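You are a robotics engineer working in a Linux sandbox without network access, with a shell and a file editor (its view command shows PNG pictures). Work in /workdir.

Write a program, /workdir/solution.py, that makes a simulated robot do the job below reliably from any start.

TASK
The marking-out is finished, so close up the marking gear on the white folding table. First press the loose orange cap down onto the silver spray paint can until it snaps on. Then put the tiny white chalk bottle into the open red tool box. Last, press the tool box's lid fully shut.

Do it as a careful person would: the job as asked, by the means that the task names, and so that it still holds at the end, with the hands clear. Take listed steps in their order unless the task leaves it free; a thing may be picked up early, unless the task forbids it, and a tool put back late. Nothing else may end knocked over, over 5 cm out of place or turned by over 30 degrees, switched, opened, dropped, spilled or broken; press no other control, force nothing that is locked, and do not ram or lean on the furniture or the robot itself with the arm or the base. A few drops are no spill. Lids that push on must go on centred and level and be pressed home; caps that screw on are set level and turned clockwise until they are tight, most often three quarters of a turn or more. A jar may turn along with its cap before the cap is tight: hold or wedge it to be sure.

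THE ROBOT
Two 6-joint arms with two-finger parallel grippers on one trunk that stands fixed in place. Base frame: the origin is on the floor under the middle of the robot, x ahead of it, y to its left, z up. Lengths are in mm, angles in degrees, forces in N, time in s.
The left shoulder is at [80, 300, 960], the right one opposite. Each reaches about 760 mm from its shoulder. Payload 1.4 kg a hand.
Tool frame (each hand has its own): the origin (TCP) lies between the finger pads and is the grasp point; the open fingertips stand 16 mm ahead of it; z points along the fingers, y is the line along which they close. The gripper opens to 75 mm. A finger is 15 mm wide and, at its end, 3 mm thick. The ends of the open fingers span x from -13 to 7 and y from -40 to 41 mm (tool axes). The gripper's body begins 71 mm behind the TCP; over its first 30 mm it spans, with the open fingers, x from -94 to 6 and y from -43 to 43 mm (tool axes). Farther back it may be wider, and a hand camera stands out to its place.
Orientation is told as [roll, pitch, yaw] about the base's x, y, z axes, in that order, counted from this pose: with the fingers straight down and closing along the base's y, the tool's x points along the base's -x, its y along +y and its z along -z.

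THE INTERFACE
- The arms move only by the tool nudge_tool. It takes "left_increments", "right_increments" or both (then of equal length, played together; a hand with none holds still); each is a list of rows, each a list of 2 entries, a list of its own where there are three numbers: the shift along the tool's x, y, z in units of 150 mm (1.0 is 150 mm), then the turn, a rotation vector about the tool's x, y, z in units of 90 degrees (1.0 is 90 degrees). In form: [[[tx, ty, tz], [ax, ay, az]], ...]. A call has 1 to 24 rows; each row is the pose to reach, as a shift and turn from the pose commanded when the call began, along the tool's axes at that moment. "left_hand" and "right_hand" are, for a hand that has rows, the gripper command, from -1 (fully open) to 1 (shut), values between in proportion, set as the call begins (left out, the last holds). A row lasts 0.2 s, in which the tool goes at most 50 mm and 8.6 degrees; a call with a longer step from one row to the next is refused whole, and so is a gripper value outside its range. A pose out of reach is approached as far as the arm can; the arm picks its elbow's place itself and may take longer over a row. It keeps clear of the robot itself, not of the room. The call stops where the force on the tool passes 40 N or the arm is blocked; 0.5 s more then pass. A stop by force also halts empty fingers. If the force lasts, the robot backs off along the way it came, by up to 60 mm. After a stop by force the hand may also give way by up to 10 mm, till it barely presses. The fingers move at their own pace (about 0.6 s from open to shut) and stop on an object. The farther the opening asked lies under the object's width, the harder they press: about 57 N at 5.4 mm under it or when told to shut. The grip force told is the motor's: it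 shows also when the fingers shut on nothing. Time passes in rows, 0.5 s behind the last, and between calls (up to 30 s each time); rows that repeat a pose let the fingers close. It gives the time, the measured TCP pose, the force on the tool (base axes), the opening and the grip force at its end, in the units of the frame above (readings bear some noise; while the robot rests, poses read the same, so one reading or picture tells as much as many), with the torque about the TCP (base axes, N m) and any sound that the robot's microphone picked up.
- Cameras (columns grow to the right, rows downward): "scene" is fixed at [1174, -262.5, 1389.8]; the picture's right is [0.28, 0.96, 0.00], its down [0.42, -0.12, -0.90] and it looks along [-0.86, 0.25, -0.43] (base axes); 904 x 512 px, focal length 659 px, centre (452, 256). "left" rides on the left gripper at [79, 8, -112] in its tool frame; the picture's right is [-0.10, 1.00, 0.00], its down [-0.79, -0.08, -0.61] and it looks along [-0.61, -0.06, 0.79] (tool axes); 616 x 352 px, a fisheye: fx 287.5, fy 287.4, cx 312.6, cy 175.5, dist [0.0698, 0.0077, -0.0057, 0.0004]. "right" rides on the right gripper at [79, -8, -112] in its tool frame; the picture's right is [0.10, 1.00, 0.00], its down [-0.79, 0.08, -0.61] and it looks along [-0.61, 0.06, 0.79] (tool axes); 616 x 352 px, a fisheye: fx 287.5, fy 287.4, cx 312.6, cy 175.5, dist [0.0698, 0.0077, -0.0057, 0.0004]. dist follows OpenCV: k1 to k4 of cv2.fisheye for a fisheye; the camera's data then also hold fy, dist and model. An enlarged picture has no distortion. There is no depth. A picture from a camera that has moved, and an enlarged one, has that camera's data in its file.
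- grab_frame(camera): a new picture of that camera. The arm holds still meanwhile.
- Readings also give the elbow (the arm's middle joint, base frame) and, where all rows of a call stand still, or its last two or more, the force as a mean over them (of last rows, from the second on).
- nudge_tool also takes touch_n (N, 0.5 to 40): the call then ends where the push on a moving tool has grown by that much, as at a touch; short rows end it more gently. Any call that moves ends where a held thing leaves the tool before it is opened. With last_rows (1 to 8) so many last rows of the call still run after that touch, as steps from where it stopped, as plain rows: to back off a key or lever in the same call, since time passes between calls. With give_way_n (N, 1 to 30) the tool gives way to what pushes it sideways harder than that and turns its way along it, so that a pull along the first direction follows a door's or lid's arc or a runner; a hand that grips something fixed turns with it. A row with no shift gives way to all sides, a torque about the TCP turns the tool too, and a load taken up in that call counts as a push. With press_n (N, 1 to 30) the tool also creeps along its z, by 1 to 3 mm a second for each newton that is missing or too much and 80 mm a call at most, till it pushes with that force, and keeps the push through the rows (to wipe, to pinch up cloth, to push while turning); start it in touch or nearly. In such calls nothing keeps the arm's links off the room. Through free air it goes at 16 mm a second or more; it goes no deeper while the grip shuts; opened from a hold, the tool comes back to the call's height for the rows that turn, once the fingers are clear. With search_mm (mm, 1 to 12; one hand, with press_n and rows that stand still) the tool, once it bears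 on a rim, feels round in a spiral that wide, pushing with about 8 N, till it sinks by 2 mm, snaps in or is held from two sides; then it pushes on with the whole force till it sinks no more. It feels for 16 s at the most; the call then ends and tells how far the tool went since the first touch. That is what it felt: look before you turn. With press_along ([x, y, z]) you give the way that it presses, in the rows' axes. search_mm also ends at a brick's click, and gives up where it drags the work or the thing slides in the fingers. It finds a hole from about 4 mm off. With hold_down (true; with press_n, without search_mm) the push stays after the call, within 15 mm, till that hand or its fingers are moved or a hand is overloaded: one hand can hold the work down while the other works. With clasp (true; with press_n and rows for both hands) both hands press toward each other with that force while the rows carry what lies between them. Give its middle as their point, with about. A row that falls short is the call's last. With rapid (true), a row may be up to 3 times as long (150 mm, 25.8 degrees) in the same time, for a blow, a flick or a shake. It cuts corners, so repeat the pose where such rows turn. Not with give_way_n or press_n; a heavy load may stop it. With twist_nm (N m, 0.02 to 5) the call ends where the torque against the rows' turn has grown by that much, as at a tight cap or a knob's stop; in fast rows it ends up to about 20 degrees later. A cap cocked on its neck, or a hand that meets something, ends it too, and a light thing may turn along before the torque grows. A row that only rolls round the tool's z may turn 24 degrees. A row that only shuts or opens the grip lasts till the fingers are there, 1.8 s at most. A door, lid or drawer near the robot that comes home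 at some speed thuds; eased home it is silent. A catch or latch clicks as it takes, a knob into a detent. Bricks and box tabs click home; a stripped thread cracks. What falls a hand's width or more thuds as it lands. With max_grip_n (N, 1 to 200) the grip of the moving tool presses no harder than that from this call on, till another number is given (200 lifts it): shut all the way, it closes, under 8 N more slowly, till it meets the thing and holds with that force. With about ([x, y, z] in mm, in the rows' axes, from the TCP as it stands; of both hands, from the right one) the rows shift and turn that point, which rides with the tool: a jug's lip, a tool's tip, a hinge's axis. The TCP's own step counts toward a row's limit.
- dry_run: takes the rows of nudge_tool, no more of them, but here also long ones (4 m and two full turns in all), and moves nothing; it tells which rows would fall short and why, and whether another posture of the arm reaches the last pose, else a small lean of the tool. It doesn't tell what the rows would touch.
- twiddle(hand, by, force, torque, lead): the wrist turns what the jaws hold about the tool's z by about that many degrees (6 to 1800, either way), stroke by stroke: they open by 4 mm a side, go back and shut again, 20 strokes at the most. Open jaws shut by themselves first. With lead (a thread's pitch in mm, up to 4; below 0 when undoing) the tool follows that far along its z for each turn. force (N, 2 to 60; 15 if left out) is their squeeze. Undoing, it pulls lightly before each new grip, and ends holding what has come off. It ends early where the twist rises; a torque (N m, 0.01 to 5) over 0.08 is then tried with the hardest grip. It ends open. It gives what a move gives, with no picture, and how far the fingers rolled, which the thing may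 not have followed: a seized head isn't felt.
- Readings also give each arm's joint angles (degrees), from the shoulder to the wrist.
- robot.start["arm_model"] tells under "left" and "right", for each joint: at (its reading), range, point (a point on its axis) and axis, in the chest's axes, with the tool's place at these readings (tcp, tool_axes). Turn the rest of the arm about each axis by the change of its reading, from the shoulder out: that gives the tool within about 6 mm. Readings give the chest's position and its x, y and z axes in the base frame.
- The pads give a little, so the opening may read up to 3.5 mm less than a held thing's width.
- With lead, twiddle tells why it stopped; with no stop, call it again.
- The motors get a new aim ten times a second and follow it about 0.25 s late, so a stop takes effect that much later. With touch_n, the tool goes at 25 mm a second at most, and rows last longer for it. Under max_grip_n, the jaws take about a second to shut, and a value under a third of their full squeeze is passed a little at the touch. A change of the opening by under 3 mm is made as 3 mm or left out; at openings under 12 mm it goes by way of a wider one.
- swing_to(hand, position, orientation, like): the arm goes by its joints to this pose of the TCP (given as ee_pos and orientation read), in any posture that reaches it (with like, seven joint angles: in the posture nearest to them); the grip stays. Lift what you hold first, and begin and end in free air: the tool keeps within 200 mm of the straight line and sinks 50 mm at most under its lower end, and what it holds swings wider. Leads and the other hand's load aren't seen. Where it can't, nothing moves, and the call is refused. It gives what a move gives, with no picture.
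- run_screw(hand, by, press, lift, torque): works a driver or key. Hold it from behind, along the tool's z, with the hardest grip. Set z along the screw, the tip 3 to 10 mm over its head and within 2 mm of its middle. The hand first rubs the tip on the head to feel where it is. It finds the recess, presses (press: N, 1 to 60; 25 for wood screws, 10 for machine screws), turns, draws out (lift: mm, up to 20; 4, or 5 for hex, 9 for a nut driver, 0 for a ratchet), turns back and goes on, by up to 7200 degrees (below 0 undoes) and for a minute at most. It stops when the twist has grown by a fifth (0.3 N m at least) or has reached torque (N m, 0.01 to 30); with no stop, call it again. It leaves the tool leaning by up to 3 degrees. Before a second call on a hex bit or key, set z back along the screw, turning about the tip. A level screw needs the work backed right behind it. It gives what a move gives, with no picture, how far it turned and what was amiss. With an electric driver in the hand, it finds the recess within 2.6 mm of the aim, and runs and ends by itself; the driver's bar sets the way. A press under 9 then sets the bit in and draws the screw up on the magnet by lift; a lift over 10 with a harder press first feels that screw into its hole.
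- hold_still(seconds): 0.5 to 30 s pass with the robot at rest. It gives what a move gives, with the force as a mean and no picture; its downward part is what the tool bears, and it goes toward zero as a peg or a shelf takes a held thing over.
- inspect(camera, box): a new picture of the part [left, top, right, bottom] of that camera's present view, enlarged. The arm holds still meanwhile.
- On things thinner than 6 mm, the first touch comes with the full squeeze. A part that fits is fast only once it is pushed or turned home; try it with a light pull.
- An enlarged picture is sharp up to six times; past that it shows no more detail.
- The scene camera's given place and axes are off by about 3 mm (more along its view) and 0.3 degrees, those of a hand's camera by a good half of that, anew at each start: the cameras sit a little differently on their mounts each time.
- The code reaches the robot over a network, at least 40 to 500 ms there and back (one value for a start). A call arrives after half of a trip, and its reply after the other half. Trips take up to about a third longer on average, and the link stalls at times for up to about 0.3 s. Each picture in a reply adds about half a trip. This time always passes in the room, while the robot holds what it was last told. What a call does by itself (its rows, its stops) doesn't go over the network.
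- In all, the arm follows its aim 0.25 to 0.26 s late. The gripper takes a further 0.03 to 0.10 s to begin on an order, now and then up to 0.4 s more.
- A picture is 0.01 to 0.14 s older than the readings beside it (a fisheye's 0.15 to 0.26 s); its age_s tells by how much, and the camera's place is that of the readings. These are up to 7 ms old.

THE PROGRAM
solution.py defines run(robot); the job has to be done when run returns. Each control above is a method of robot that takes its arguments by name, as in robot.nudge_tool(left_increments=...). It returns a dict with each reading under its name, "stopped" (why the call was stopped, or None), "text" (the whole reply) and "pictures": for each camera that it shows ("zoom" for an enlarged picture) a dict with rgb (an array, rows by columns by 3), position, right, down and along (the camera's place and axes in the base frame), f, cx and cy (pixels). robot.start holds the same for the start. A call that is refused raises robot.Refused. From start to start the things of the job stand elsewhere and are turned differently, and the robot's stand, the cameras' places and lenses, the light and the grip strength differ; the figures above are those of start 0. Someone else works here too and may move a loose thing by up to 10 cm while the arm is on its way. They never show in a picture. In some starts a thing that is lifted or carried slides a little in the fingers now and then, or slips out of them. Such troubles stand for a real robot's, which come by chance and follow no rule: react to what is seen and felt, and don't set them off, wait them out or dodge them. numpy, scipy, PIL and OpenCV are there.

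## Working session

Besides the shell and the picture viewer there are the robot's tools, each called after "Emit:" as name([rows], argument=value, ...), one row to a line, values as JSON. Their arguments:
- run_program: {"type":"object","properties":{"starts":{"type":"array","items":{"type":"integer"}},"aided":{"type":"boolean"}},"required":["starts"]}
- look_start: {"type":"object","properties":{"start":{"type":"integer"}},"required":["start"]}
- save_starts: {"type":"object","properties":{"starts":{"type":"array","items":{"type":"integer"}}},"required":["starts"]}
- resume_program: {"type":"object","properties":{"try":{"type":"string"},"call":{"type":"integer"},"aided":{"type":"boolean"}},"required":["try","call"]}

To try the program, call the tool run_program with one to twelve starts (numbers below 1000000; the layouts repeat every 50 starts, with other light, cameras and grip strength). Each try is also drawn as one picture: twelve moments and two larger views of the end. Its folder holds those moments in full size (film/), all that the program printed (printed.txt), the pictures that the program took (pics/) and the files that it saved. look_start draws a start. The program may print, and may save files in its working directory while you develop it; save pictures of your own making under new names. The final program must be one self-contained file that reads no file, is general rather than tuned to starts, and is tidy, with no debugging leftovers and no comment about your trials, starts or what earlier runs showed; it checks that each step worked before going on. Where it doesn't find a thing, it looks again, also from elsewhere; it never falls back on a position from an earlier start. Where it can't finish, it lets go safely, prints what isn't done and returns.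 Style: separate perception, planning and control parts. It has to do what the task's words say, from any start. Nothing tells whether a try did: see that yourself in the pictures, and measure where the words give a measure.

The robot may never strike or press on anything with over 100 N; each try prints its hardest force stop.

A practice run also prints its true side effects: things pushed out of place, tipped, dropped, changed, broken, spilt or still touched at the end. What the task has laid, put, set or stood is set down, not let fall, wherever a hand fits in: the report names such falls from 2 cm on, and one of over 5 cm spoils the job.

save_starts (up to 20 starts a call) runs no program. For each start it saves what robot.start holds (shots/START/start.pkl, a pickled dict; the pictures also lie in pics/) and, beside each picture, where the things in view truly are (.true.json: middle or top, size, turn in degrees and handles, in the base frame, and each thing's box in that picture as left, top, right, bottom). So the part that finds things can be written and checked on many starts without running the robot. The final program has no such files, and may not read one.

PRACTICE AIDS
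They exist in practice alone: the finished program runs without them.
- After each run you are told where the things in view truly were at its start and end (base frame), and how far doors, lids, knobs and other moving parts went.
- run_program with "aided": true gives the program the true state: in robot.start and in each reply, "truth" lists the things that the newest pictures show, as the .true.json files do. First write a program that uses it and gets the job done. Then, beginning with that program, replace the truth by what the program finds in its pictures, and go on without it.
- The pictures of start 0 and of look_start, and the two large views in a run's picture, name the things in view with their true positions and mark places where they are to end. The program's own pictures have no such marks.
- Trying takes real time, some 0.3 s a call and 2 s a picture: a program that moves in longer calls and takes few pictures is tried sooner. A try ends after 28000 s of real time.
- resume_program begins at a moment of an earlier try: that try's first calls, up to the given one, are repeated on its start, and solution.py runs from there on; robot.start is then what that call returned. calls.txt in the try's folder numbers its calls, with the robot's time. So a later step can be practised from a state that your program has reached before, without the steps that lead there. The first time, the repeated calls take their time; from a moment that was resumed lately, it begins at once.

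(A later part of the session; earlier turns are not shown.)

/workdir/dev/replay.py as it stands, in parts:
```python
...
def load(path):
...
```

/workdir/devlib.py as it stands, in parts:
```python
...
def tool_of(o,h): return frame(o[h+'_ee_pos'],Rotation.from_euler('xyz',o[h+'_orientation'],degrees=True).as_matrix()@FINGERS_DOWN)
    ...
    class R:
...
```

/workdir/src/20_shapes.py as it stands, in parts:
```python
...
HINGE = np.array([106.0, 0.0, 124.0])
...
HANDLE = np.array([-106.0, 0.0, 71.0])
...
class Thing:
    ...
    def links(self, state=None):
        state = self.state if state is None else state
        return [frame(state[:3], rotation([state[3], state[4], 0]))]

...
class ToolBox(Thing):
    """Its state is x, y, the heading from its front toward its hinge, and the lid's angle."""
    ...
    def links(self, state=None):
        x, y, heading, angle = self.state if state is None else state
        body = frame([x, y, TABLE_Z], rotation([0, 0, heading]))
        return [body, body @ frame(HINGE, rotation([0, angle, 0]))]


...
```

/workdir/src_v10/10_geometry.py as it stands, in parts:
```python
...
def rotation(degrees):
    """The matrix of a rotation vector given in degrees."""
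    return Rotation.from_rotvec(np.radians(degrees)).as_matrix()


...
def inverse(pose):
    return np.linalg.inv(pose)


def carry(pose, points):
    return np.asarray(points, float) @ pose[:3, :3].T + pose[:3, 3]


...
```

Emit:
resume_program(try="050_start302", call=261, aided=true)

```text
start 302: the program crashed; ended at 472 s after 0 calls; force stops 0; side effects: marking can is still touched; marking can/cap is still touched; picture: runs/051_start302/film.png
truly, at the start (base frame, mm): marking paint can middle [345.0, 56.0, 842.0], turned -84.0 degrees; chalk bottle middle [392.0, -140.0, 777.0], turned -44.0 degrees; tool box middle [568.0, -98.0, 801.0], turned 91.0 degrees; tool box lid middle [393.0, -101.0, 957.0], turned to 105.0 degrees (shut 0.0, open 105.0); delivery note middle [420.0, 290.0, 740.0], its own corners [[346.0, 131.0, 740.0], [552.0, 175.0, 740.0], [494.0, 449.0, 740.0], [288.0, 405.0, 740.0]], 100% lying open; travel mug lid middle [600.0, 415.0, 938.0], turned 0.0 degrees; travel mug middle [600.0, 415.0, 833.0], turned 0.0 degrees; marking paint cap middle [260.0, 50.0, 768.0], turned 0.0 degrees; screw box middle [530.0, -510.0, 775.0], turned -4.0 degrees; site radio volume dial middle [814.0, -267.0, 838.0], turned to 0.0 degrees (shut 0.0, open 120.0); screw box middle [412.0, -510.0, 775.0], turned -4.0 degrees; white screw carton middle [472.0, -565.0, 875.0], turned -4.0 degrees; site radio middle [850.0, -197.0, 782.0], turned 0.0 degrees; site radio tuning dial middle [886.0, -267.0, 838.0], turned to 0.0 degrees (shut 0.0, open 180.0); folding plan table middle [578.0, 617.0, 370.0], turned 0.0 degrees; mobile phone middle [830.0, -20.0, 744.0], turned 75.0 degrees
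truly, at the end (base frame, mm): marking paint can middle [302.0, 125.0, 847.0], turned -81.0 degrees; tool box middle [613.0, -89.0, 801.0], turned 93.0 degrees; tool box lid middle [614.0, -89.0, 907.0], turned to -0.0 degrees (shut 0.0, open 105.0); marking paint cap middle [305.0, 131.0, 939.0], turned -69.0 degrees; delivery note middle [420.0, 290.0, 740.0], its own corners [[346.0, 131.0, 740.0], [552.0, 175.0, 740.0], [494.0, 449.0, 740.0], [288.0, 405.0, 740.0]], 100% lying open; travel mug lid middle [600.0, 415.0, 938.0], turned 0.0 degrees; travel mug middle [600.0, 415.0, 833.0], turned 0.0 degrees
truly, parts that move: tool box lid turns from 0 (shut) to 105 (open) degrees: 105 at the start, -0 to 105 on the way, -0 at the end; site radio volume dial turns from 0 (shut) to 120 (open) degrees: 0 at the start, 0 to 0 on the way, 0 at the end; site radio tuning dial turns from 0 (shut) to 180 (open) degrees: 0 at the start, 0 to 0 on the way, 0 at the end; orange carton back flap turns from 0 (shut) to 200 (open) degrees: 118 at the start, 118 to 118 on the way, 118 at the end
cap_can: the right hand was stopped: stopped in row 8 (right hand): the held thing left the tool; the commanded pose is now the measured one
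Stopped: (147, 'nudge_tool', 'inspect'). Not done: press the cap onto the can; put the chalk bottle into the tool box; press the lid shut; leave the can in its place.
Traceback (most recent call last):
  File "solution.py", line 2274, in run
    try: _run(robot)
         ~~~~^^^^^^^
  File "solution.py", line 2289, in _run
    _run1(R())
    ~~~~~^^^^^
  File "solution.py", line 2236, in run
    job.clear_away()
    ~~~~~~~~~~~~~~^^
  File "solution.py", line 2216, in clear_away
    self.put_back()
    ~~~~~~~~~~~~~^^
  File "solution.py", line 2017, in put_back
    if thing is scene.can or not self.set_down(table_spots(scene, thing)):
                                 ~~~~~~~~~~~~~^^^^^^^^^^^^^^^^^^^^^^^^^^^
  File "solution.py", line 2003, in set_down
    pose = self.bring(self.scene.box, goals)
  File "solution.py", line 1980, in bring
    self.travel(hand, raised(pose, goals.hover))
    ~~~~~~~~~~~^^^^^^^^^^^^^^^^^^^^^^^^^^^^^^^^^
  File "solution.py", line 1902, in travel
    hand.follow(roomy)
    ~~~~~~~~~~~^^^^^^^
  File "solution.py", line 1742, in follow
    self.steer(self.commands(poses, self.load * UP), step)
    ~~~~~~~~~~^^^^^^^^^^^^^^^^^^^^^^^^^^^^^^^^^^^^^^^^^^^^
  File "solution.py", line 1731, in steer
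    reply = self.nudge(rows)
  File "solution.py", line 1716, in nudge
    return self.link.call("nudge_tool", **{f"{self.side}_increments": rows}, **options)
           ~~~~~~~~~~~~~~^^^^^^^^^^^^^^^^^^^^^^^^^^^^^^^^^^^^^^^^^^^^^^^^^^^^^^^^^^^^^^
  File "solution.py", line 2245, in _logged
    r=_call(self,name,**a)
  File "solution.py", line 1637, in call
    reply = getattr(self.robot, name)(**arguments)
  File "solution.py", line 2286, in f
    e=log.pop(0); assert e[0]==name,(len(log),e[0],name); return e[2]
                         ^^^^^^^^^^
AssertionError: (146, 'inspect', 'nudge_tool')
```

```bash
cd /workdir; cat > dev/lidh.py <<'E'
import sys; sys.path.insert(0,'/workdir')
from devlib import *
for run in sys.argv[1:]:
    st,LOG=pickle.load(open(f'/workdir/runs/{run}/log.pkl','rb')); T={}; on=None; print(run)
    for i,(n,a,r) in enumerate(LOG,1):
        for t in r.get('truth',[]) or []: T[t['name']]=t
        if a.get('max_grip_n')==8.0: on='left' if 'left_hand' in a else 'right'; k=0
        if on and n=='nudge_tool':
            b=T['tool box']; l=T['tool box lid']; R=rotation([0,0,b['yaw']+90]); v=R.T@(np.array(l['centre'])-b['centre'])+[0,0,61]-HINGE
            ang=np.degrees(np.arctan2(v[2],-v[0]))-21.6
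            box=ToolBox(*b['centre'][:2],b['yaw']+90,ang); P=tool_of(r,on)
            print('  ',i,a[on+'_increments'][0],'box',b['centre'][:2],f'lid {ang:.0f}','tcp',P[:3,3],'handle',carry(box.links()[1],HANDLE),'in tool',carry(inverse(P),carry(box.links()[1],HANDLE)),'w',r[on+'_grip_width'],'F',r[on+'_ft_force'],bool(r['stopped']))
            k+=1
            if k>3: on=None
E
python dev/lidh.py 050_start302 048_start302 047_start202 046_start252 048_start359 047_start209 047_start309 | sed 's/  */ /g'
```

```text
050_start302
 211 1 box [572.0, -98.0] lid 105 tcp [ 366.7 -146. 949.4] handle [ 370. -101.5 948. ] in tool [-44.3 2.5 4.9] w 20.7 F [-3.6, -0.4, 0.2] False
 212 10 box [587.0, -95.0] lid 95 tcp [ 399.2 -149.1 966.9] handle [ 400.8 -104.8 963. ] in tool [-44.2 3.4 4.2] w 20.2 F [-7.1, -6.1, -1.8] False
 216 24 box [620.0, -87.0] lid 38 tcp [ 556. -138.1 984.4] handle [553.2 -92.8 985.5] in tool [-45.3 2.1 -0.3] w 22.5 F [-7.0, -4.3, -2.6] False
 217 7 box [603.0, -90.0] lid 8 tcp [ 588.2 -134.2 951.9] handle [592. -90.4 949.2] in tool [-43.6 -1.2 6.3] w 22.3 F [-1.6, -1.9, -2.2] False
048_start302
 178 1 box [570.0, -98.0] lid 104 tcp [ 366.9 -142.4 951.4] handle [ 369.7 -101.5 949.9] in tool [-40.7 2.7 4.8] w 20.9 F [-2.9, -0.3, -0.4] False
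 179 10 box [581.0, -97.0] lid 91 tcp [ 401. -146.3 971.4] handle [ 401.9 -106.4 968.4] in tool [-39.8 3.2 3.2] w 21.0 F [-8.5, -3.0, -0.2] False
 183 24 box [589.0, -95.0] lid 23 tcp [ 551.6 -139.1 973.1] handle [552.1 -96.9 971.3] in tool [-42. 1. 3.6] w 22.5 F [-2.8, -3.6, -2.8] False
 184 6 box [584.0, -96.0] lid 0 tcp [ 580. -137.4 940.6] handle [583.6 -96. 935.5] in tool [-41.1 -0.6 7.7] w 21.8 F [-5.5, -2.7, -5.0] False
047_start202
 177 1 box [569.0, -98.0] lid 104 tcp [ 364.4 -144.3 950.3] handle [ 368.1 -101.5 949.2] in tool [-42.6 2.3 5.4] w 20.9 F [-2.5, 1.4, -0.3] False
 178 10 box [578.0, -97.0] lid 90 tcp [ 399.7 -147.8 972.7] handle [ 400.8 -103.2 969.8] in tool [-44.5 3.3 3.4] w 21.3 F [-8.3, -4.3, -2.6] False
 182 24 box [587.0, -95.0] lid 25 tcp [ 547.1 -141. 974.7] handle [547.5 -97.1 972.9] in tool [-43.8 1.4 3.6] w 22.4 F [-4.1, -3.2, -3.2] False
 183 6 box [580.0, -96.0] lid 0 tcp [ 574.9 -138.9 940.9] handle [579.6 -96. 935.5] in tool [-42.7 -1.2 8.2] w 21.7 F [-5.1, -4.0, -5.5] False
046_start252
 248 1 box [569.0, -98.0] lid 105 tcp [ 363.6 -147.5 949.5] handle [ 367. -101.5 948. ] in tool [-45.7 2.7 5.5] w 20.9 F [-3.5, -1.1, 0.3] False
 249 10 box [575.0, -97.0] lid 89 tcp [ 398.6 -150.4 973.5] handle [ 399.5 -103.1 970.9] in tool [-47.1 3.2 2.9] w 21.4 F [-6.4, -2.8, 0.1] False
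 253 24 box [579.0, -97.0] lid 19 tcp [ 547.7 -143.6 968.3] handle [549.8 -98.5 965.9] in tool [-44.9 0.4 4.6] w 22.5 F [-7.7, -5.6, -4.1] False
 254 5 box [576.0, -97.0] lid 0 tcp [ 571.2 -142.8 940.8] handle [575.6 -97. 935.5] in tool [-45.6 -0.9 7.8] w 21.8 F [-10.6, -6.3, -6.4] False
048_start359
 173 1 box [666.0, -36.0] lid 105 tcp [463.6 -54.5 934.8] handle [466. -11.4 948.6] in tool [41.8 14.5 9.7] w 21.9 F [-3.0, -1.1, 1.4] False
 174 12 box [684.0, -33.0] lid 97 tcp [494.2 -55.7 951.5] handle [495.3 -9.8 959.9] in tool [45. 8.3 8.9] w 21.1 F [-5.7, 0.6, -2.2] False
 178 24 box [694.0, -31.0] lid 33 tcp [639.2 -70. 972.6] handle [639.3 -26.2 980.9] in tool [44.1 3.1 5.7] w 22.7 F [-7.4, -1.7, -1.0] False
 179 7 box [683.0, -35.0] lid 0 tcp [674.4 -76. 935.5] handle [682.6 -35. 935.5] in tool [38.9 3.9 14.9] w 20.2 F [0.9, -0.6, -0.2] True
047_start209
 211 1 box [671.0, -35.0] lid 105 tcp [471.8 -56. 933.8] handle [470.4 -10.4 948. ] in tool [45.1 14.2 6.7] w 21.9 F [-5.0, -1.2, 1.2] False
 212 13 box [682.0, -32.0] lid 89 tcp [508. -59.3 961.3] handle [507.7 -13.7 971.1] in tool [45.4 8.1 6.9] w 21.9 F [-5.6, -0.3, -2.5] False
 216 24 box [682.0, -32.0] lid 15 tcp [652.7 -74.5 956.8] handle [659.7 -29.7 960.4] in tool [43.4 5. 12.7] w 21.9 F [-11.3, -2.9, -5.5] False
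 217 6 box [682.0, -32.0] lid 0 tcp [669.3 -74.1 954.7] handle [681.7 -32. 935.5] in tool [34.2 -3.7 33.4] w 0.0 F [0.3, 0.7, 0.1] True
047_start309
 179 1 box [667.0, -36.0] lid 105 tcp [467.6 -61.9 934. ] handle [467. -11.4 948.6] in tool [49.8 14.8 8.1] w 21.8 F [-4.5, -0.1, 0.4] False
 180 12 box [676.0, -33.0] lid 89 tcp [502.1 -63.9 961.3] handle [502.4 -14.8 971.6] in tool [48.9 8.7 7.5] w 21.8 F [-8.6, -2.2, -1.2] False
 184 24 box [676.0, -33.0] lid 16 tcp [646.1 -79. 956.5] handle [652.9 -30.6 961. ] in tool [47.3 5.2 12.2] w 21.8 F [-9.6, -1.8, -4.1] False
 185 6 box [676.0, -33.0] lid 0 tcp [665.9 -74. 944.6] handle [675.6 -33. 935.5] in tool [36.1 0.3 23.6] w 0.0 F [1.2, 0.5, 0.5] True
```

```bash
cd /workdir; ls; ls src; wc -l src/*; cat mkfinal.sh mk.sh
```

```text
__pycache__
dbg.sh
dev
devlib.py
lib.py
mk.sh
mkfinal.sh
mont.py
ovbox.py
pics
runs
sheet.py
shots
solution.py
solution_run038.py
src
src_v10
src_v3
src_v4
src_v5
src_v6
src_v7
src_v8
src_v9
start0
tab.py
tab2.py
view
10_geometry.py
20_shapes.py
30_perception.py
40_planning.py
50_control.py
60_job.py
   152 src/10_geometry.py
   249 src/20_shapes.py
   559 src/30_perception.py
   660 src/40_planning.py
   160 src/50_control.py
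   456 src/60_job.py
  2236 total
#!/bin/sh
cd /workdir && cat src/[1-6]*.py | grep -v '^ *DBG(' > solution.py && python -m py_compile solution.py
#!/bin/sh
cd /workdir && cat src/[1-6]*.py dev/dbg.py > solution.py && python -m pyflakes solution.py 2>/dev/null; python -m py_compile solution.py
```

```bash
cd /workdir; cat src/60_*.py
```

```text
# =============================================================================================
# The job
# =============================================================================================

class Job:
    """The three steps. Each may be begun again after a trouble, from whatever state the things are in."""

    ATTEMPTS = 6

    def __init__(self, robot):
        self.link, self.scene = Link(robot), Scene()
        self.hands = [Hand(self.link, side) for side in ("left", "right")]
        self.planners = {hand: Planner(self.scene, hand, self.other(hand)) for hand in self.hands}
        self.fixed = Calibration([3, 3, 3, 0.3, 0.3, 0.3], [0.3, 0.3, 0.3, 0.03, 0.03, 0.03])
        self.lid_touched = False

    def other(self, hand):
        return self.hands[1 - self.hands.index(hand)]

    @property
    def carrier(self):
        return next((hand for hand in self.hands if hand.grasp is not None), None)

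    # ---- Looking ----

    def hand_view(self, hand, picture=None):
        other = self.other(hand)
        return hand.view(picture, arm_balls(other, other.posture))

    def fixed_view(self, picture=None):
        """A view from the fixed camera, enlarged to the part of the table that matters."""
        balls = np.vstack([arm_balls(hand, hand.posture) for hand in self.hands])
        if picture is None:
            box = working_window(self.fixed_view(self.link.robot.start["pictures"]["scene"]), self.scene)
            picture = self.link.call("inspect", camera="scene", box=box)["pictures"]["zoom"]
        place, (shift, turn) = np.array(picture["position"]), np.split(self.fixed.errors, 2)
        motion = frame(shift) @ turned_about(place, turn)
        return View(picture, self.fixed, motion, place + shift, np.eye(6), balls=balls)

    def all_views(self):
        hand = self.carrier
        if hand is not None:
            self.check_hold(hand)
            self.scene.held.put(hand.pose @ hand.grasp)
        return [self.fixed_view(), *(self.hand_view(hand) for hand in self.hands)]

    def learn(self, views):
        """Correct the hands' poses, and the grasp of a held thing, from views that have been aligned."""
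        scene, hand = self.scene, self.carrier
        if hand is not None:
            own = views[1 + self.hands.index(hand)]
            scene.held.put(own.correction() @ hand.pose @ hand.grasp)
            if scene.measure_held(own, views):
                hand.grasp = holding(hand.grasp, np.eye(4), inverse(own.correction() @ hand.pose) @ scene.held.pose)
        for view in views:
            if agreement(view, scene.standing(), scene.carried()) > 0.3:
                view.calibration.learn(view)

    def observe(self, play):
        """Take views with all cameras and bring the scene up to date. Returns them, and the things that moved."""
        views = self.all_views()
        if self.lid_touched:
            self.scene.measure_lid(views)
        return views, self.scene.update(views, play)

    def look(self):
        """Correct all that is known, and make sure that the things are where they were."""
        views, moved = self.observe(2.0)
        self.learn(views)
        if moved:
            raise Trouble(f"the {moved[0].name} is not where it was")

    def survey(self, *needed):
        """Look over the table from ever new places until the box, the can and the needed things are found."""
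        scene = self.scene
        points, weights = search_points(scene)
        for _ in range(4):
            for hand in self.hands:
                self.rise(hand)
            for hand in self.hands:
                pose, sight = self.planners[hand].lookout(points, weights)
                if pose is not None:
                    self.travel(hand, pose)
                weights = weights * (1 - 0.85 * sight)
            views, _ = self.observe(6.0)
            for thing in scene.things:
                if thing in scene.lost:
                    scene.seek(thing, views)
            scene.orient_cap(views)
            self.learn(views)
            missing = scene.lost.intersection([scene.box, scene.can, *needed])
            if not missing:
                return
        raise Trouble("not found: " + ", ".join(thing.name for thing in missing))

    def need(self, thing):
        if self.scene.lost.intersection([self.scene.box, self.scene.can, thing]):
            self.survey(thing)

    def find_box(self):
        """Find the box before the arms go anywhere. For another look the hands only draw back a little."""
        scene, pictures = self.scene, self.link.robot.start["pictures"]
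        for _ in range(4):
            views = [self.fixed_view(pictures["scene"]),
                     *(self.hand_view(hand, pictures[hand.side]) for hand in self.hands)]
            scene.seek_box(views)
            if scene.box not in scene.lost:
                self.learn(views)
                return
            for hand in self.hands:
                hand.follow([backed(hand.pose, 30)], 10.0)
            pictures = {camera: self.link.picture(camera) for camera in ("scene", "left", "right")}
        raise Trouble("not found: tool box")

    # ---- Moving ----

    def travel(self, hand, goal):
        way = self.planners[hand].way(goal)
        if way is None:
            raise hand.trouble("has no free way", goal)
        roomy, narrow = way
        hand.follow(roomy)
        if len(narrow):
            hand.settle(roomy[-1], 2.0, 1)
            self.look()
            hand.follow(narrow, 12.0)
        hand.settle(goal, 2.0, 1)

    def rise(self, hand):
        pose = self.planners[hand].rise()
        if pose is not None and apart(pose, hand.pose)[0] > 10:
            hand.follow([pose], 20.0)

    def park(self, hand):
        pose = self.planners[hand].parking()
        if apart(pose, hand.pose)[0] > 25:
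            self.travel(hand, pose)

    def best_hand(self, *plans):
        """The hand whose planner gives the plan of most merit, and the rest of that plan; None if neither can.

        Further kinds of plan are tried only as long as none has been good.
        """
        most, best = HOPELESS, None
        for plan in plans:
            for hand, planner in self.planners.items() if most < GOOD else ():
                merit, *rest = plan(planner)
                DBG("plan", hand.side, [round(float(merit), 1)], rest)
                if merit > most:
                    most, best = merit, (hand, *rest)
        return best

    # ---- Handling ----

    def check_hold(self, hand):
        """Make sure that the hand has its thing. Else let go of whatever tip of it the fingers have caught."""
        thing = self.scene.held
        if hand.opening < thing.least_hold:
            thing.put(hand.pose @ hand.grasp).rest_on(TABLE_Z)
            self.scene.held, hand.grasp, hand.load = None, None, 0.0
            self.scene.lose(thing)
            if hand.opening > 3:
                hand.set_opening(hand.grip.opening)
            raise Trouble(f"the {thing.name} is not in the fingers")

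    def pick_up(self, thing, goals):
        """Take a thing in a way that lets it be lowered onto one of the goals. Returns whether there is one."""
        plan = self.best_hand(*(functools.partial(Planner.transfer, thing=thing, grip=grip, goals=goals)
                                for grip in grips_for(thing)))
        if plan is None:
            return False
        hand, grip, pose = plan
        relative = inverse(thing.pose) @ pose
        self.park(self.other(hand))
        hand.set_opening(grip.opening)
        self.travel(hand, backed(pose, 70))
        for distance in (35, 0):
            self.look()
            hand.go(backed(thing.pose @ relative, distance))
        hand.set_opening(0, grip.force)
        self.scene.take(thing)
        hand.grasp, hand.grip, hand.load = inverse(hand.pose) @ thing.pose, grip, thing.weight
        self.check_hold(hand)
        hand.follow([self.planners[hand].lift()], 8.0)
        self.look()
        return True

    def bring(self, support, goals):
        """Bring the held thing to just above one of the goals, which go with the support if it is seen to be off.

        Returns the tool pose that has it on the goal, or None if the hand cannot get it there as it is held.
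        """
        hand = self.carrier
        merit, pose, goal = self.planners[hand].place(self.scene.held, hand.grip, hand.grasp, goals)
        DBG("place", round(merit, 1), goal)
        if merit <= HOPELESS:
            return None
        relative = inverse(support.pose) @ goal
        self.park(self.other(hand))
        self.travel(hand, raised(pose, goals.hover))
        self.look()
        return self.lower(hand, pose, support, relative, goals.hover)

    def lower(self, hand, pose, support, relative, hover):
        """Come down from the hover height with the held thing true over its place on the support."""
        for height in (hover / 2, 6.0):
            pose = holding(pose, hand.grasp, support.pose @ relative)
            hand.go(raised(pose, height), 6.0)
            self.look()
        return holding(pose, hand.grasp, support.pose @ relative)

    def release(self, hand):
        """Open the fingers and draw them back from a thing that rests on something."""
        self.check_hold(hand)
        self.scene.held.put(hand.pose @ hand.grasp)
        self.scene.held = hand.grasp = None
        hand.set_opening(hand.grip.opening)
        hand.follow([retreated(hand.pose, hand.grip)], 10.0)

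    def set_down(self, goals):
        """Set the held thing down on one of the goals, on the table or in the box. Returns whether there is a way."""
        hand, thing = self.carrier, self.scene.held
        pose = self.bring(self.scene.box, goals)
        if pose is None:
            return False
        hand.load = 0.0
        hand.follow([raised(pose, -3.0)], 3.0)
        resting = pose @ hand.grasp
        self.release(hand)
        thing.put(resting).rest_on(goals.floor)
        self.look()
        return True

    def put_back(self):
        """Set the held thing down on the table where it can be taken anew."""
        scene, thing = self.scene, self.scene.held
        if thing is scene.can or not self.set_down(table_spots(scene, thing)):
            self.set_down(former_spot(scene))

    def set_aside(self):
        """Put the held thing back, and begin the step again."""
        name = self.scene.held.name
        self.put_back()
        raise Trouble(f"the {name} could not be brought to its place as it was held")

    def move(self, thing, goals):
        """Take a thing, unless it is held, and set it down on one of the goals. Returns whether there is a way."""
        taken = thing is self.scene.held or self.pick_up(thing, goals)
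        if taken and not self.set_down(goals):
            self.set_aside()
        return taken

    def press_on(self, thing, points, sound, least):
        """Press with the shut fingertips on one of the points of a thing. Returns whether the sound was heard."""
        plan = self.best_hand(lambda planner: planner.press(points, [thing]))
        if plan is None:
            raise Trouble(f"there is no way to press on the {thing.name}")
        hand, pose = plan
        relative = inverse(thing.pose) @ pose
        self.park(self.other(hand))
        hand.set_opening(0, 20)
        self.travel(hand, raised(pose, 35))
        self.look()
        pose = thing.pose @ relative
        hand.go(raised(pose, 6))
        heard = hand.press(pose, FINGERTIP, sound, least, 32)
        hand.follow([raised(pose, 35)], 10.0)
        return heard

    # ---- The steps ----

    def fetch_cap(self):
        """Take the cap so that it can go on the can. If need be, first stand them up or move them into the open."""
        scene = self.scene
        order = can, cap = scene.can, scene.cap
        for _ in range(5):
            ready = can.upright and scene.held is not can and capping_room(scene, can) > CAPPING_ROOM
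            if ready and cap.upright and self.pick_up(cap, Goals(seat(can), CAP_HOVER)):
                return
            for thing in [can] if scene.held is can or not can.upright else order if cap.upright else [cap]:
                if self.move(thing, can_spots(scene) if thing is can else table_spots(scene, cap)):
                    order = (cap, can) if thing is can else (can, cap)
                    break
            else:
                break
            self.survey(cap)
        raise Trouble("there is no way to bring the cap onto the can")

    def seat_cap(self):
        """Centre the held cap over the can and press it down. If it does not snap, leave it seated there."""
        scene, hand = self.scene, self.carrier
        roomy = capping_room(scene, scene.can) > CAPPING_ROOM - 3  # a new measurement may differ that much
        pose = self.bring(scene.can, Goals(seat(scene.can), CAP_HOVER)) if roomy else None
        if pose is None:
            self.set_aside()
        hand.settle(raised(pose, 5.0), 0.7, 10)
        if not hand.press(pose, (0, 0, 0), "snap", 0, 26):
            hand.go(self.lower(hand, pose, scene.can, inverse(scene.can.pose) @ seat(scene.can), CAP_HOVER))
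        self.release(hand)

    @property
    def cap_snapped(self):
        return self.link.sounds.rfind("snap") > self.link.sounds.rfind("pop")

    def cap_can(self):
        """Press the cap on: with the fingertips if it already sits on the can, else, or failing that, in a grip."""
        scene = self.scene
        if not self.cap_snapped:
            self.need(scene.cap)
            if scene.held is not scene.cap and sits_true(scene.cap, scene.can):
                self.press_on(scene.cap, [scene.cap.foot + CAP_HEIGHT * UP], "snap", 0)
        if not self.cap_snapped:
            if scene.held is not scene.cap:
                self.fetch_cap()
            self.seat_cap()
        if not self.cap_snapped:
            raise Trouble("the cap did not snap on")
        if scene.cap in scene.things:
            scene.join_cap_and_can()
        self.look()

    @property
    def bottle_stowed(self):
        return self.scene.held is not self.scene.bottle and self.scene.box.contains(self.scene.bottle)

    def fetch_bottle(self):
        """Take the bottle so that it can go into the box. If need be, first move it to a roomier place."""
        scene, bottle = self.scene, self.scene.bottle
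        if not self.pick_up(bottle, BoxFloor(scene, bottle, MOST_FALLS[0])):
            self.move(bottle, table_spots(scene, bottle))
            if not any(self.pick_up(bottle, BoxFloor(scene, bottle, most_fall)) for most_fall in MOST_FALLS):
                raise Trouble("there is no way to bring the bottle into the box")

    def stow_bottle(self):
        scene, bottle = self.scene, self.scene.bottle
        try:
            self.need(bottle)
        except Trouble:
            if not self.bottle_stowed:
                raise
            print("The bottle left the fingers over the box and is nowhere in sight: it is taken to lie behind a wall.")
        if not self.bottle_stowed:
            if scene.held is not bottle:
                self.fetch_bottle()
            if not any(self.set_down(BoxFloor(scene, bottle, most_fall)) for most_fall in MOST_FALLS):
                self.set_aside()
        if not self.bottle_stowed:
            raise Trouble("the bottle is not in the box")
        scene.forget(bottle)

    def draw_lid(self, hand, poses):
        """Lead the gripped lid through poses. Near their end it may as well slide out and lean on a finger."""
        try:
            hand.follow(poses, 6.0)
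        except Trouble:
            self.observe(2.0)
            if not (20 < self.scene.box.angle < 65 and apart(hand.pose, poses[-1])[0] < 30):
                raise

    def lower_lid(self):
        box = self.scene.box
        plan = self.best_hand(Planner.pinch_lid, Planner.take_handle)
        if plan is None:
            raise Trouble("there is no way to take hold of the lid")
        hand, plan = plan
        gripped, loose = inverse(box.pose) @ plan.gripped, inverse(box.pose) @ plan.loose
        self.park(self.other(hand))
        hand.set_opening(plan.opening)
        self.travel(hand, backed(plan.gripped[0], 50))
        self.look()
        self.lid_touched = True
        try:
            hand.go(box.pose @ gripped[0])
            hand.set_opening(0, plan.force)
            if hand.opening < 2:
                raise hand.trouble("missed the lid")
            hand.follow(box.pose @ gripped[1:3], 5.0)
            self.observe(2.0)
            self.draw_lid(hand, box.pose @ gripped[3:])
            hand.set_opening(plan.release)
            hand.follow(box.pose @ loose, 6.0)
        except Trouble:
            hand.set_opening(plan.opening)
            hand.follow([backed(hand.pose, 50)], 6.0)
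            raise
        box.angle = 0.0
        self.rise(hand)

    def shut_lid(self):
        scene = self.scene
        if scene.box.angle > 20:
            self.lower_lid()
            self.look()
            if scene.box.angle > 20:
                raise Trouble("the lid is still open")
        caught = self.press_on(scene.box, lid_spots(scene.box), "click", 14)
        self.look()
        if scene.box.angle > (4 if caught else 1.5):
            raise Trouble("the lid is not fully shut")

    def return_can(self):
        """If the can had to be taken far from its place to be capped, put it back."""
        scene, can = self.scene, self.scene.can
        away = scene.held is can or np.linalg.norm(can.foot - scene.home(can)) > 44
        if away and not self.move(can, home_spots(scene, can)):
            raise Trouble("there is no way to bring the can back")

    def persist(self, step):
        """Do a step; after a trouble look at everything again and go on from there."""
        for attempt in range(self.ATTEMPTS):
            try:
                if attempt:
                    self.survey()
                return step()
            except Trouble as trouble:
                print(f"{step.__name__}: {trouble}")
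                self.take_stock()
        raise Trouble("it went wrong too often")

    def take_stock(self):
        """After a trouble: note what has left the fingers, let go of a cap that is fast on the can, and look."""
        with contextlib.suppress(Trouble):
            if self.carrier is not None:
                self.check_hold(self.carrier)
            if self.scene.held is self.scene.cap and self.cap_snapped:
                self.release(self.carrier)
        with contextlib.suppress(Trouble):
            self.look()

    def clear_away(self):
        """Set down what is still held, and take both hands away from the things."""
        self.scene.forget(*self.scene.lost - {self.scene.box})
        for _ in range(3):
            with contextlib.suppress(Trouble):
                if self.scene.held is not None:
                    self.put_back()
        for hand in self.hands:
            with contextlib.suppress(Trouble):
                self.rise(hand)
                self.park(hand)


def run(robot):
    job = Job(robot)
    steps = [("press the cap onto the can", job.cap_can),
             ("put the chalk bottle into the tool box", job.stow_bottle),
             ("press the lid shut", job.shut_lid),
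             ("leave the can in its place", job.return_can)]
    try:
        job.find_box()
        while steps:
            job.persist(steps[0][1])
            steps.pop(0)
    except Exception as error:  # whatever ends the job, the hands must still let go safely
        print(f"Stopped: {error}. Not done: {'; '.join(step[0] for step in steps)}.")
    job.clear_away()
```

```bash
cd /workdir; cat src/50_*.py; grep -n "LidPlan" src/*.py
```

```text
# =============================================================================================
# Control
# =============================================================================================

class Trouble(Exception):
    """A step did not go as planned."""


class Link:
    """The robot, with its latest readings and all the sounds heard so far."""

    def __init__(self, robot):
        self.robot, self.readings, self.sounds = robot, robot.start, ""

    def call(self, name, **arguments):
        try:
            reply = getattr(self.robot, name)(**arguments)
        except self.robot.Refused as refusal:
            raise Trouble(f"{name} was refused: {refusal}") from None
        if "left_ee_pos" in reply:
            self.readings = reply
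        self.sounds += str(reply.get("heard") or "")
        return reply

    def picture(self, camera):
        return self.call("grab_frame", camera=camera)["pictures"][camera]


class Hand:
    """One arm. Its poses are true ones: the readings corrected by what its camera has shown of their errors."""

    STILL = [[0, 0, 0], [0, 0, 0]]
    MOST_ROWS = 24

    def __init__(self, link, side):
        start = link.robot.start
        self.link, self.side = link, side
        self.stated_arm = Arm(start["arm_model"][side], frame(start["chest position"], np.array(start["chest axes"]).T))
        self.calibration = Calibration([1.0, 1.0, 1.0, 2.5, 2.0, 4.0, 8, 8, 8], [0.2, 0.2, 0.2, 0.5, 0.5, 0.7, 1, 1, 1])
        self.command = self.stated_pose
        self.grasp = self.grip = None
        self.load, self.shunned = 0.0, []
        self.first_pose, self.last_posture = self.pose, self.posture
        self.first_view = self.view(start["pictures"][side])

    def reading(self, name):
        return self.link.readings[f"{self.side}_{name}"]

    @property
    def arm(self):
        return self.stated_arm.calibrated(self.calibration.errors)

    @property
    def misplacement(self):
        """The motion from the stated to the true tool pose."""
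        return self.arm.poses(self.posture)[0] @ inverse(self.stated_arm.poses(self.posture)[0])

    def commands(self, poses, force, lever=(0, 0, 0)):
        """What to command for true poses at which the hand pushes with a force at a point of the tool frame."""
        poses = np.asarray(poses)
        postures = self.arm.solve(poses)[0]
        strained = postures + self.arm.give(postures, poses[:, :3, :3] @ lever + poses[:, :3, 3], force)
        return self.stated_arm.poses(strained) @ inverse(self.arm.poses(postures)) @ poses

    @property
    def stated_pose(self):
        angles = Rotation.from_euler("xyz", self.reading("orientation"), degrees=True)
        return frame(self.reading("ee_pos"), angles.as_matrix() @ FINGERS_DOWN)

    @property
    def pose(self):
        return self.misplacement @ self.stated_pose

    @property
    def posture(self):
        return np.array(self.reading("joint angles"))[self.stated_arm.moving]

    @property
    def opening(self):
        return self.reading("grip_width")

    def trouble(self, what, pose=None):
        """A trouble to raise. Later plans keep away from the pose at which it came."""
        self.shunned.append(self.pose if pose is None else pose)
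        return Trouble(f"the {self.side} hand {what}")

    def view(self, picture=None, balls=np.zeros((0, 4))):
        """A view from the hand's camera, whose place is the less sure the more the joints have turned meanwhile."""
        picture = picture or self.link.picture(self.side)
        self.calibration.loosen(min(np.abs(self.posture - self.last_posture).max() / 10, 4))
        pose, self.last_posture = self.pose, self.posture
        return View(picture, self.calibration, self.misplacement, pose[:3, 3], self.arm.modes(self.posture),
                    [(pose, solid) for solid in gripper_solids(self.opening)], balls)

    def nudge(self, rows, **options):
        return self.link.call("nudge_tool", **{f"{self.side}_increments": rows}, **options)

    def steer(self, commands, step):
        """Lead the commanded pose through poses at step mm a row. Raises Trouble if the arm stops early."""
        way = [self.command, *commands]
        spans = np.array([apart(one, other) for one, other in zip(way, way[1:])])
        ends = np.r_[0, np.cumsum(np.maximum(spans[:, 0] / step, spans[:, 1] / min(7.0, step / 2)) + 1e-6)]
        count = int(np.ceil(ends[-1]))
        places = np.interp(np.arange(1, count + 1) * ends[-1] / count, ends, np.arange(len(way))) - 1e-9
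        targets = np.array([between(way[int(p)], way[int(p) + 1], p % 1) for p in places])
        for first in range(0, count, self.MOST_ROWS):
            batch = targets[first:first + self.MOST_ROWS]
            rows = [[(s[:3, 3] / 150).tolist(), (rotation_vector(s[:3, :3]) / 90).tolist()]
                    for s in inverse(self.command) @ batch]
            lead = inverse(self.stated_pose) @ self.command
            reply = self.nudge(rows)
            if reply["stopped"]:
                self.command = self.stated_pose
                raise self.trouble(f"was stopped: {reply['stopped']}")
            if "out of reach" in reply["text"]:
                # The command ends where the hand is; if the hand bears a load, it stays as far ahead as it was.
                self.command = self.stated_pose @ (lead if np.linalg.norm(lead[:3, 3]) > 18 else np.eye(4))
                raise self.trouble("cannot reach its aim")
            self.command = batch[-1]

    def follow(self, poses, step=30.0):
        self.steer(self.commands(poses, self.load * UP), step)

    def settle(self, target, within=1.0, tries=4):
        """Work off what the joints' friction leaves between the hand and its target."""
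        for _ in range(tries):
            across, upright = np.split(np.abs(target[:3, 3] - self.pose[:3, 3]), [2])
            if max(np.linalg.norm(across), upright[0] / 2, apart(self.pose, target)[1] / 1.5) < within:
                return
            if apart(self.command, self.commands([self.pose], self.load * UP)[0])[0] > 42:
                self.follow([self.pose], 15.0)
                raise self.trouble("is held up by something")
            self.steer([self.command @ between(np.eye(4), inverse(self.pose) @ target, 0.8)], 15.0)

    def go(self, target, step=8.0):
        self.follow([target], step)
        self.settle(target)

    def press(self, pose, lever, sound, least, most):
        """Push straight down at a point of the tool frame, ever harder, up to the most force.

        The push ends once the sound has come and the least force is reached, or if the arm stops, or sinks with
        nothing under it. Returns whether the sound was heard.
        """
        aim = pose.copy()
        with contextlib.suppress(Trouble):
            for force in np.arange(2.0, most + 1, 3.0):
                self.steer(self.commands([aim], -force * UP, lever), 12.0)
                aim[:2, 3] += 0.7 * (pose[:2, 3] - self.pose[:2, 3])
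                DBG("press", force, self.pose[:3, 3] - pose[:3, 3], self.link.sounds)
                if (sound in self.link.sounds and force >= least) or self.pose[2, 3] < pose[2, 3] - 9:
                    break
        self.follow([raised(pose, self.pose[2, 3] - pose[2, 3])], 8.0)
        return sound in self.link.sounds

    def set_opening(self, opening, force=200):
        command = float(np.clip(1 - 2 * opening / FULL_OPENING, -1, 1))
        self.nudge([self.STILL], max_grip_n=force, **{f"{self.side}_hand": command})


src/40_planning.py:25:LidPlan = collections.namedtuple("LidPlan", "opening force gripped release loose")
src/40_planning.py:534:        return merits.max(), LidPlan(40, 2.5, track[1:2 + len(held)], 25, track[2 + len(held):])
src/40_planning.py:551:        return merits.max(), LidPlan(45, 8.0, track[1:-1], 45, track[-1:])
```

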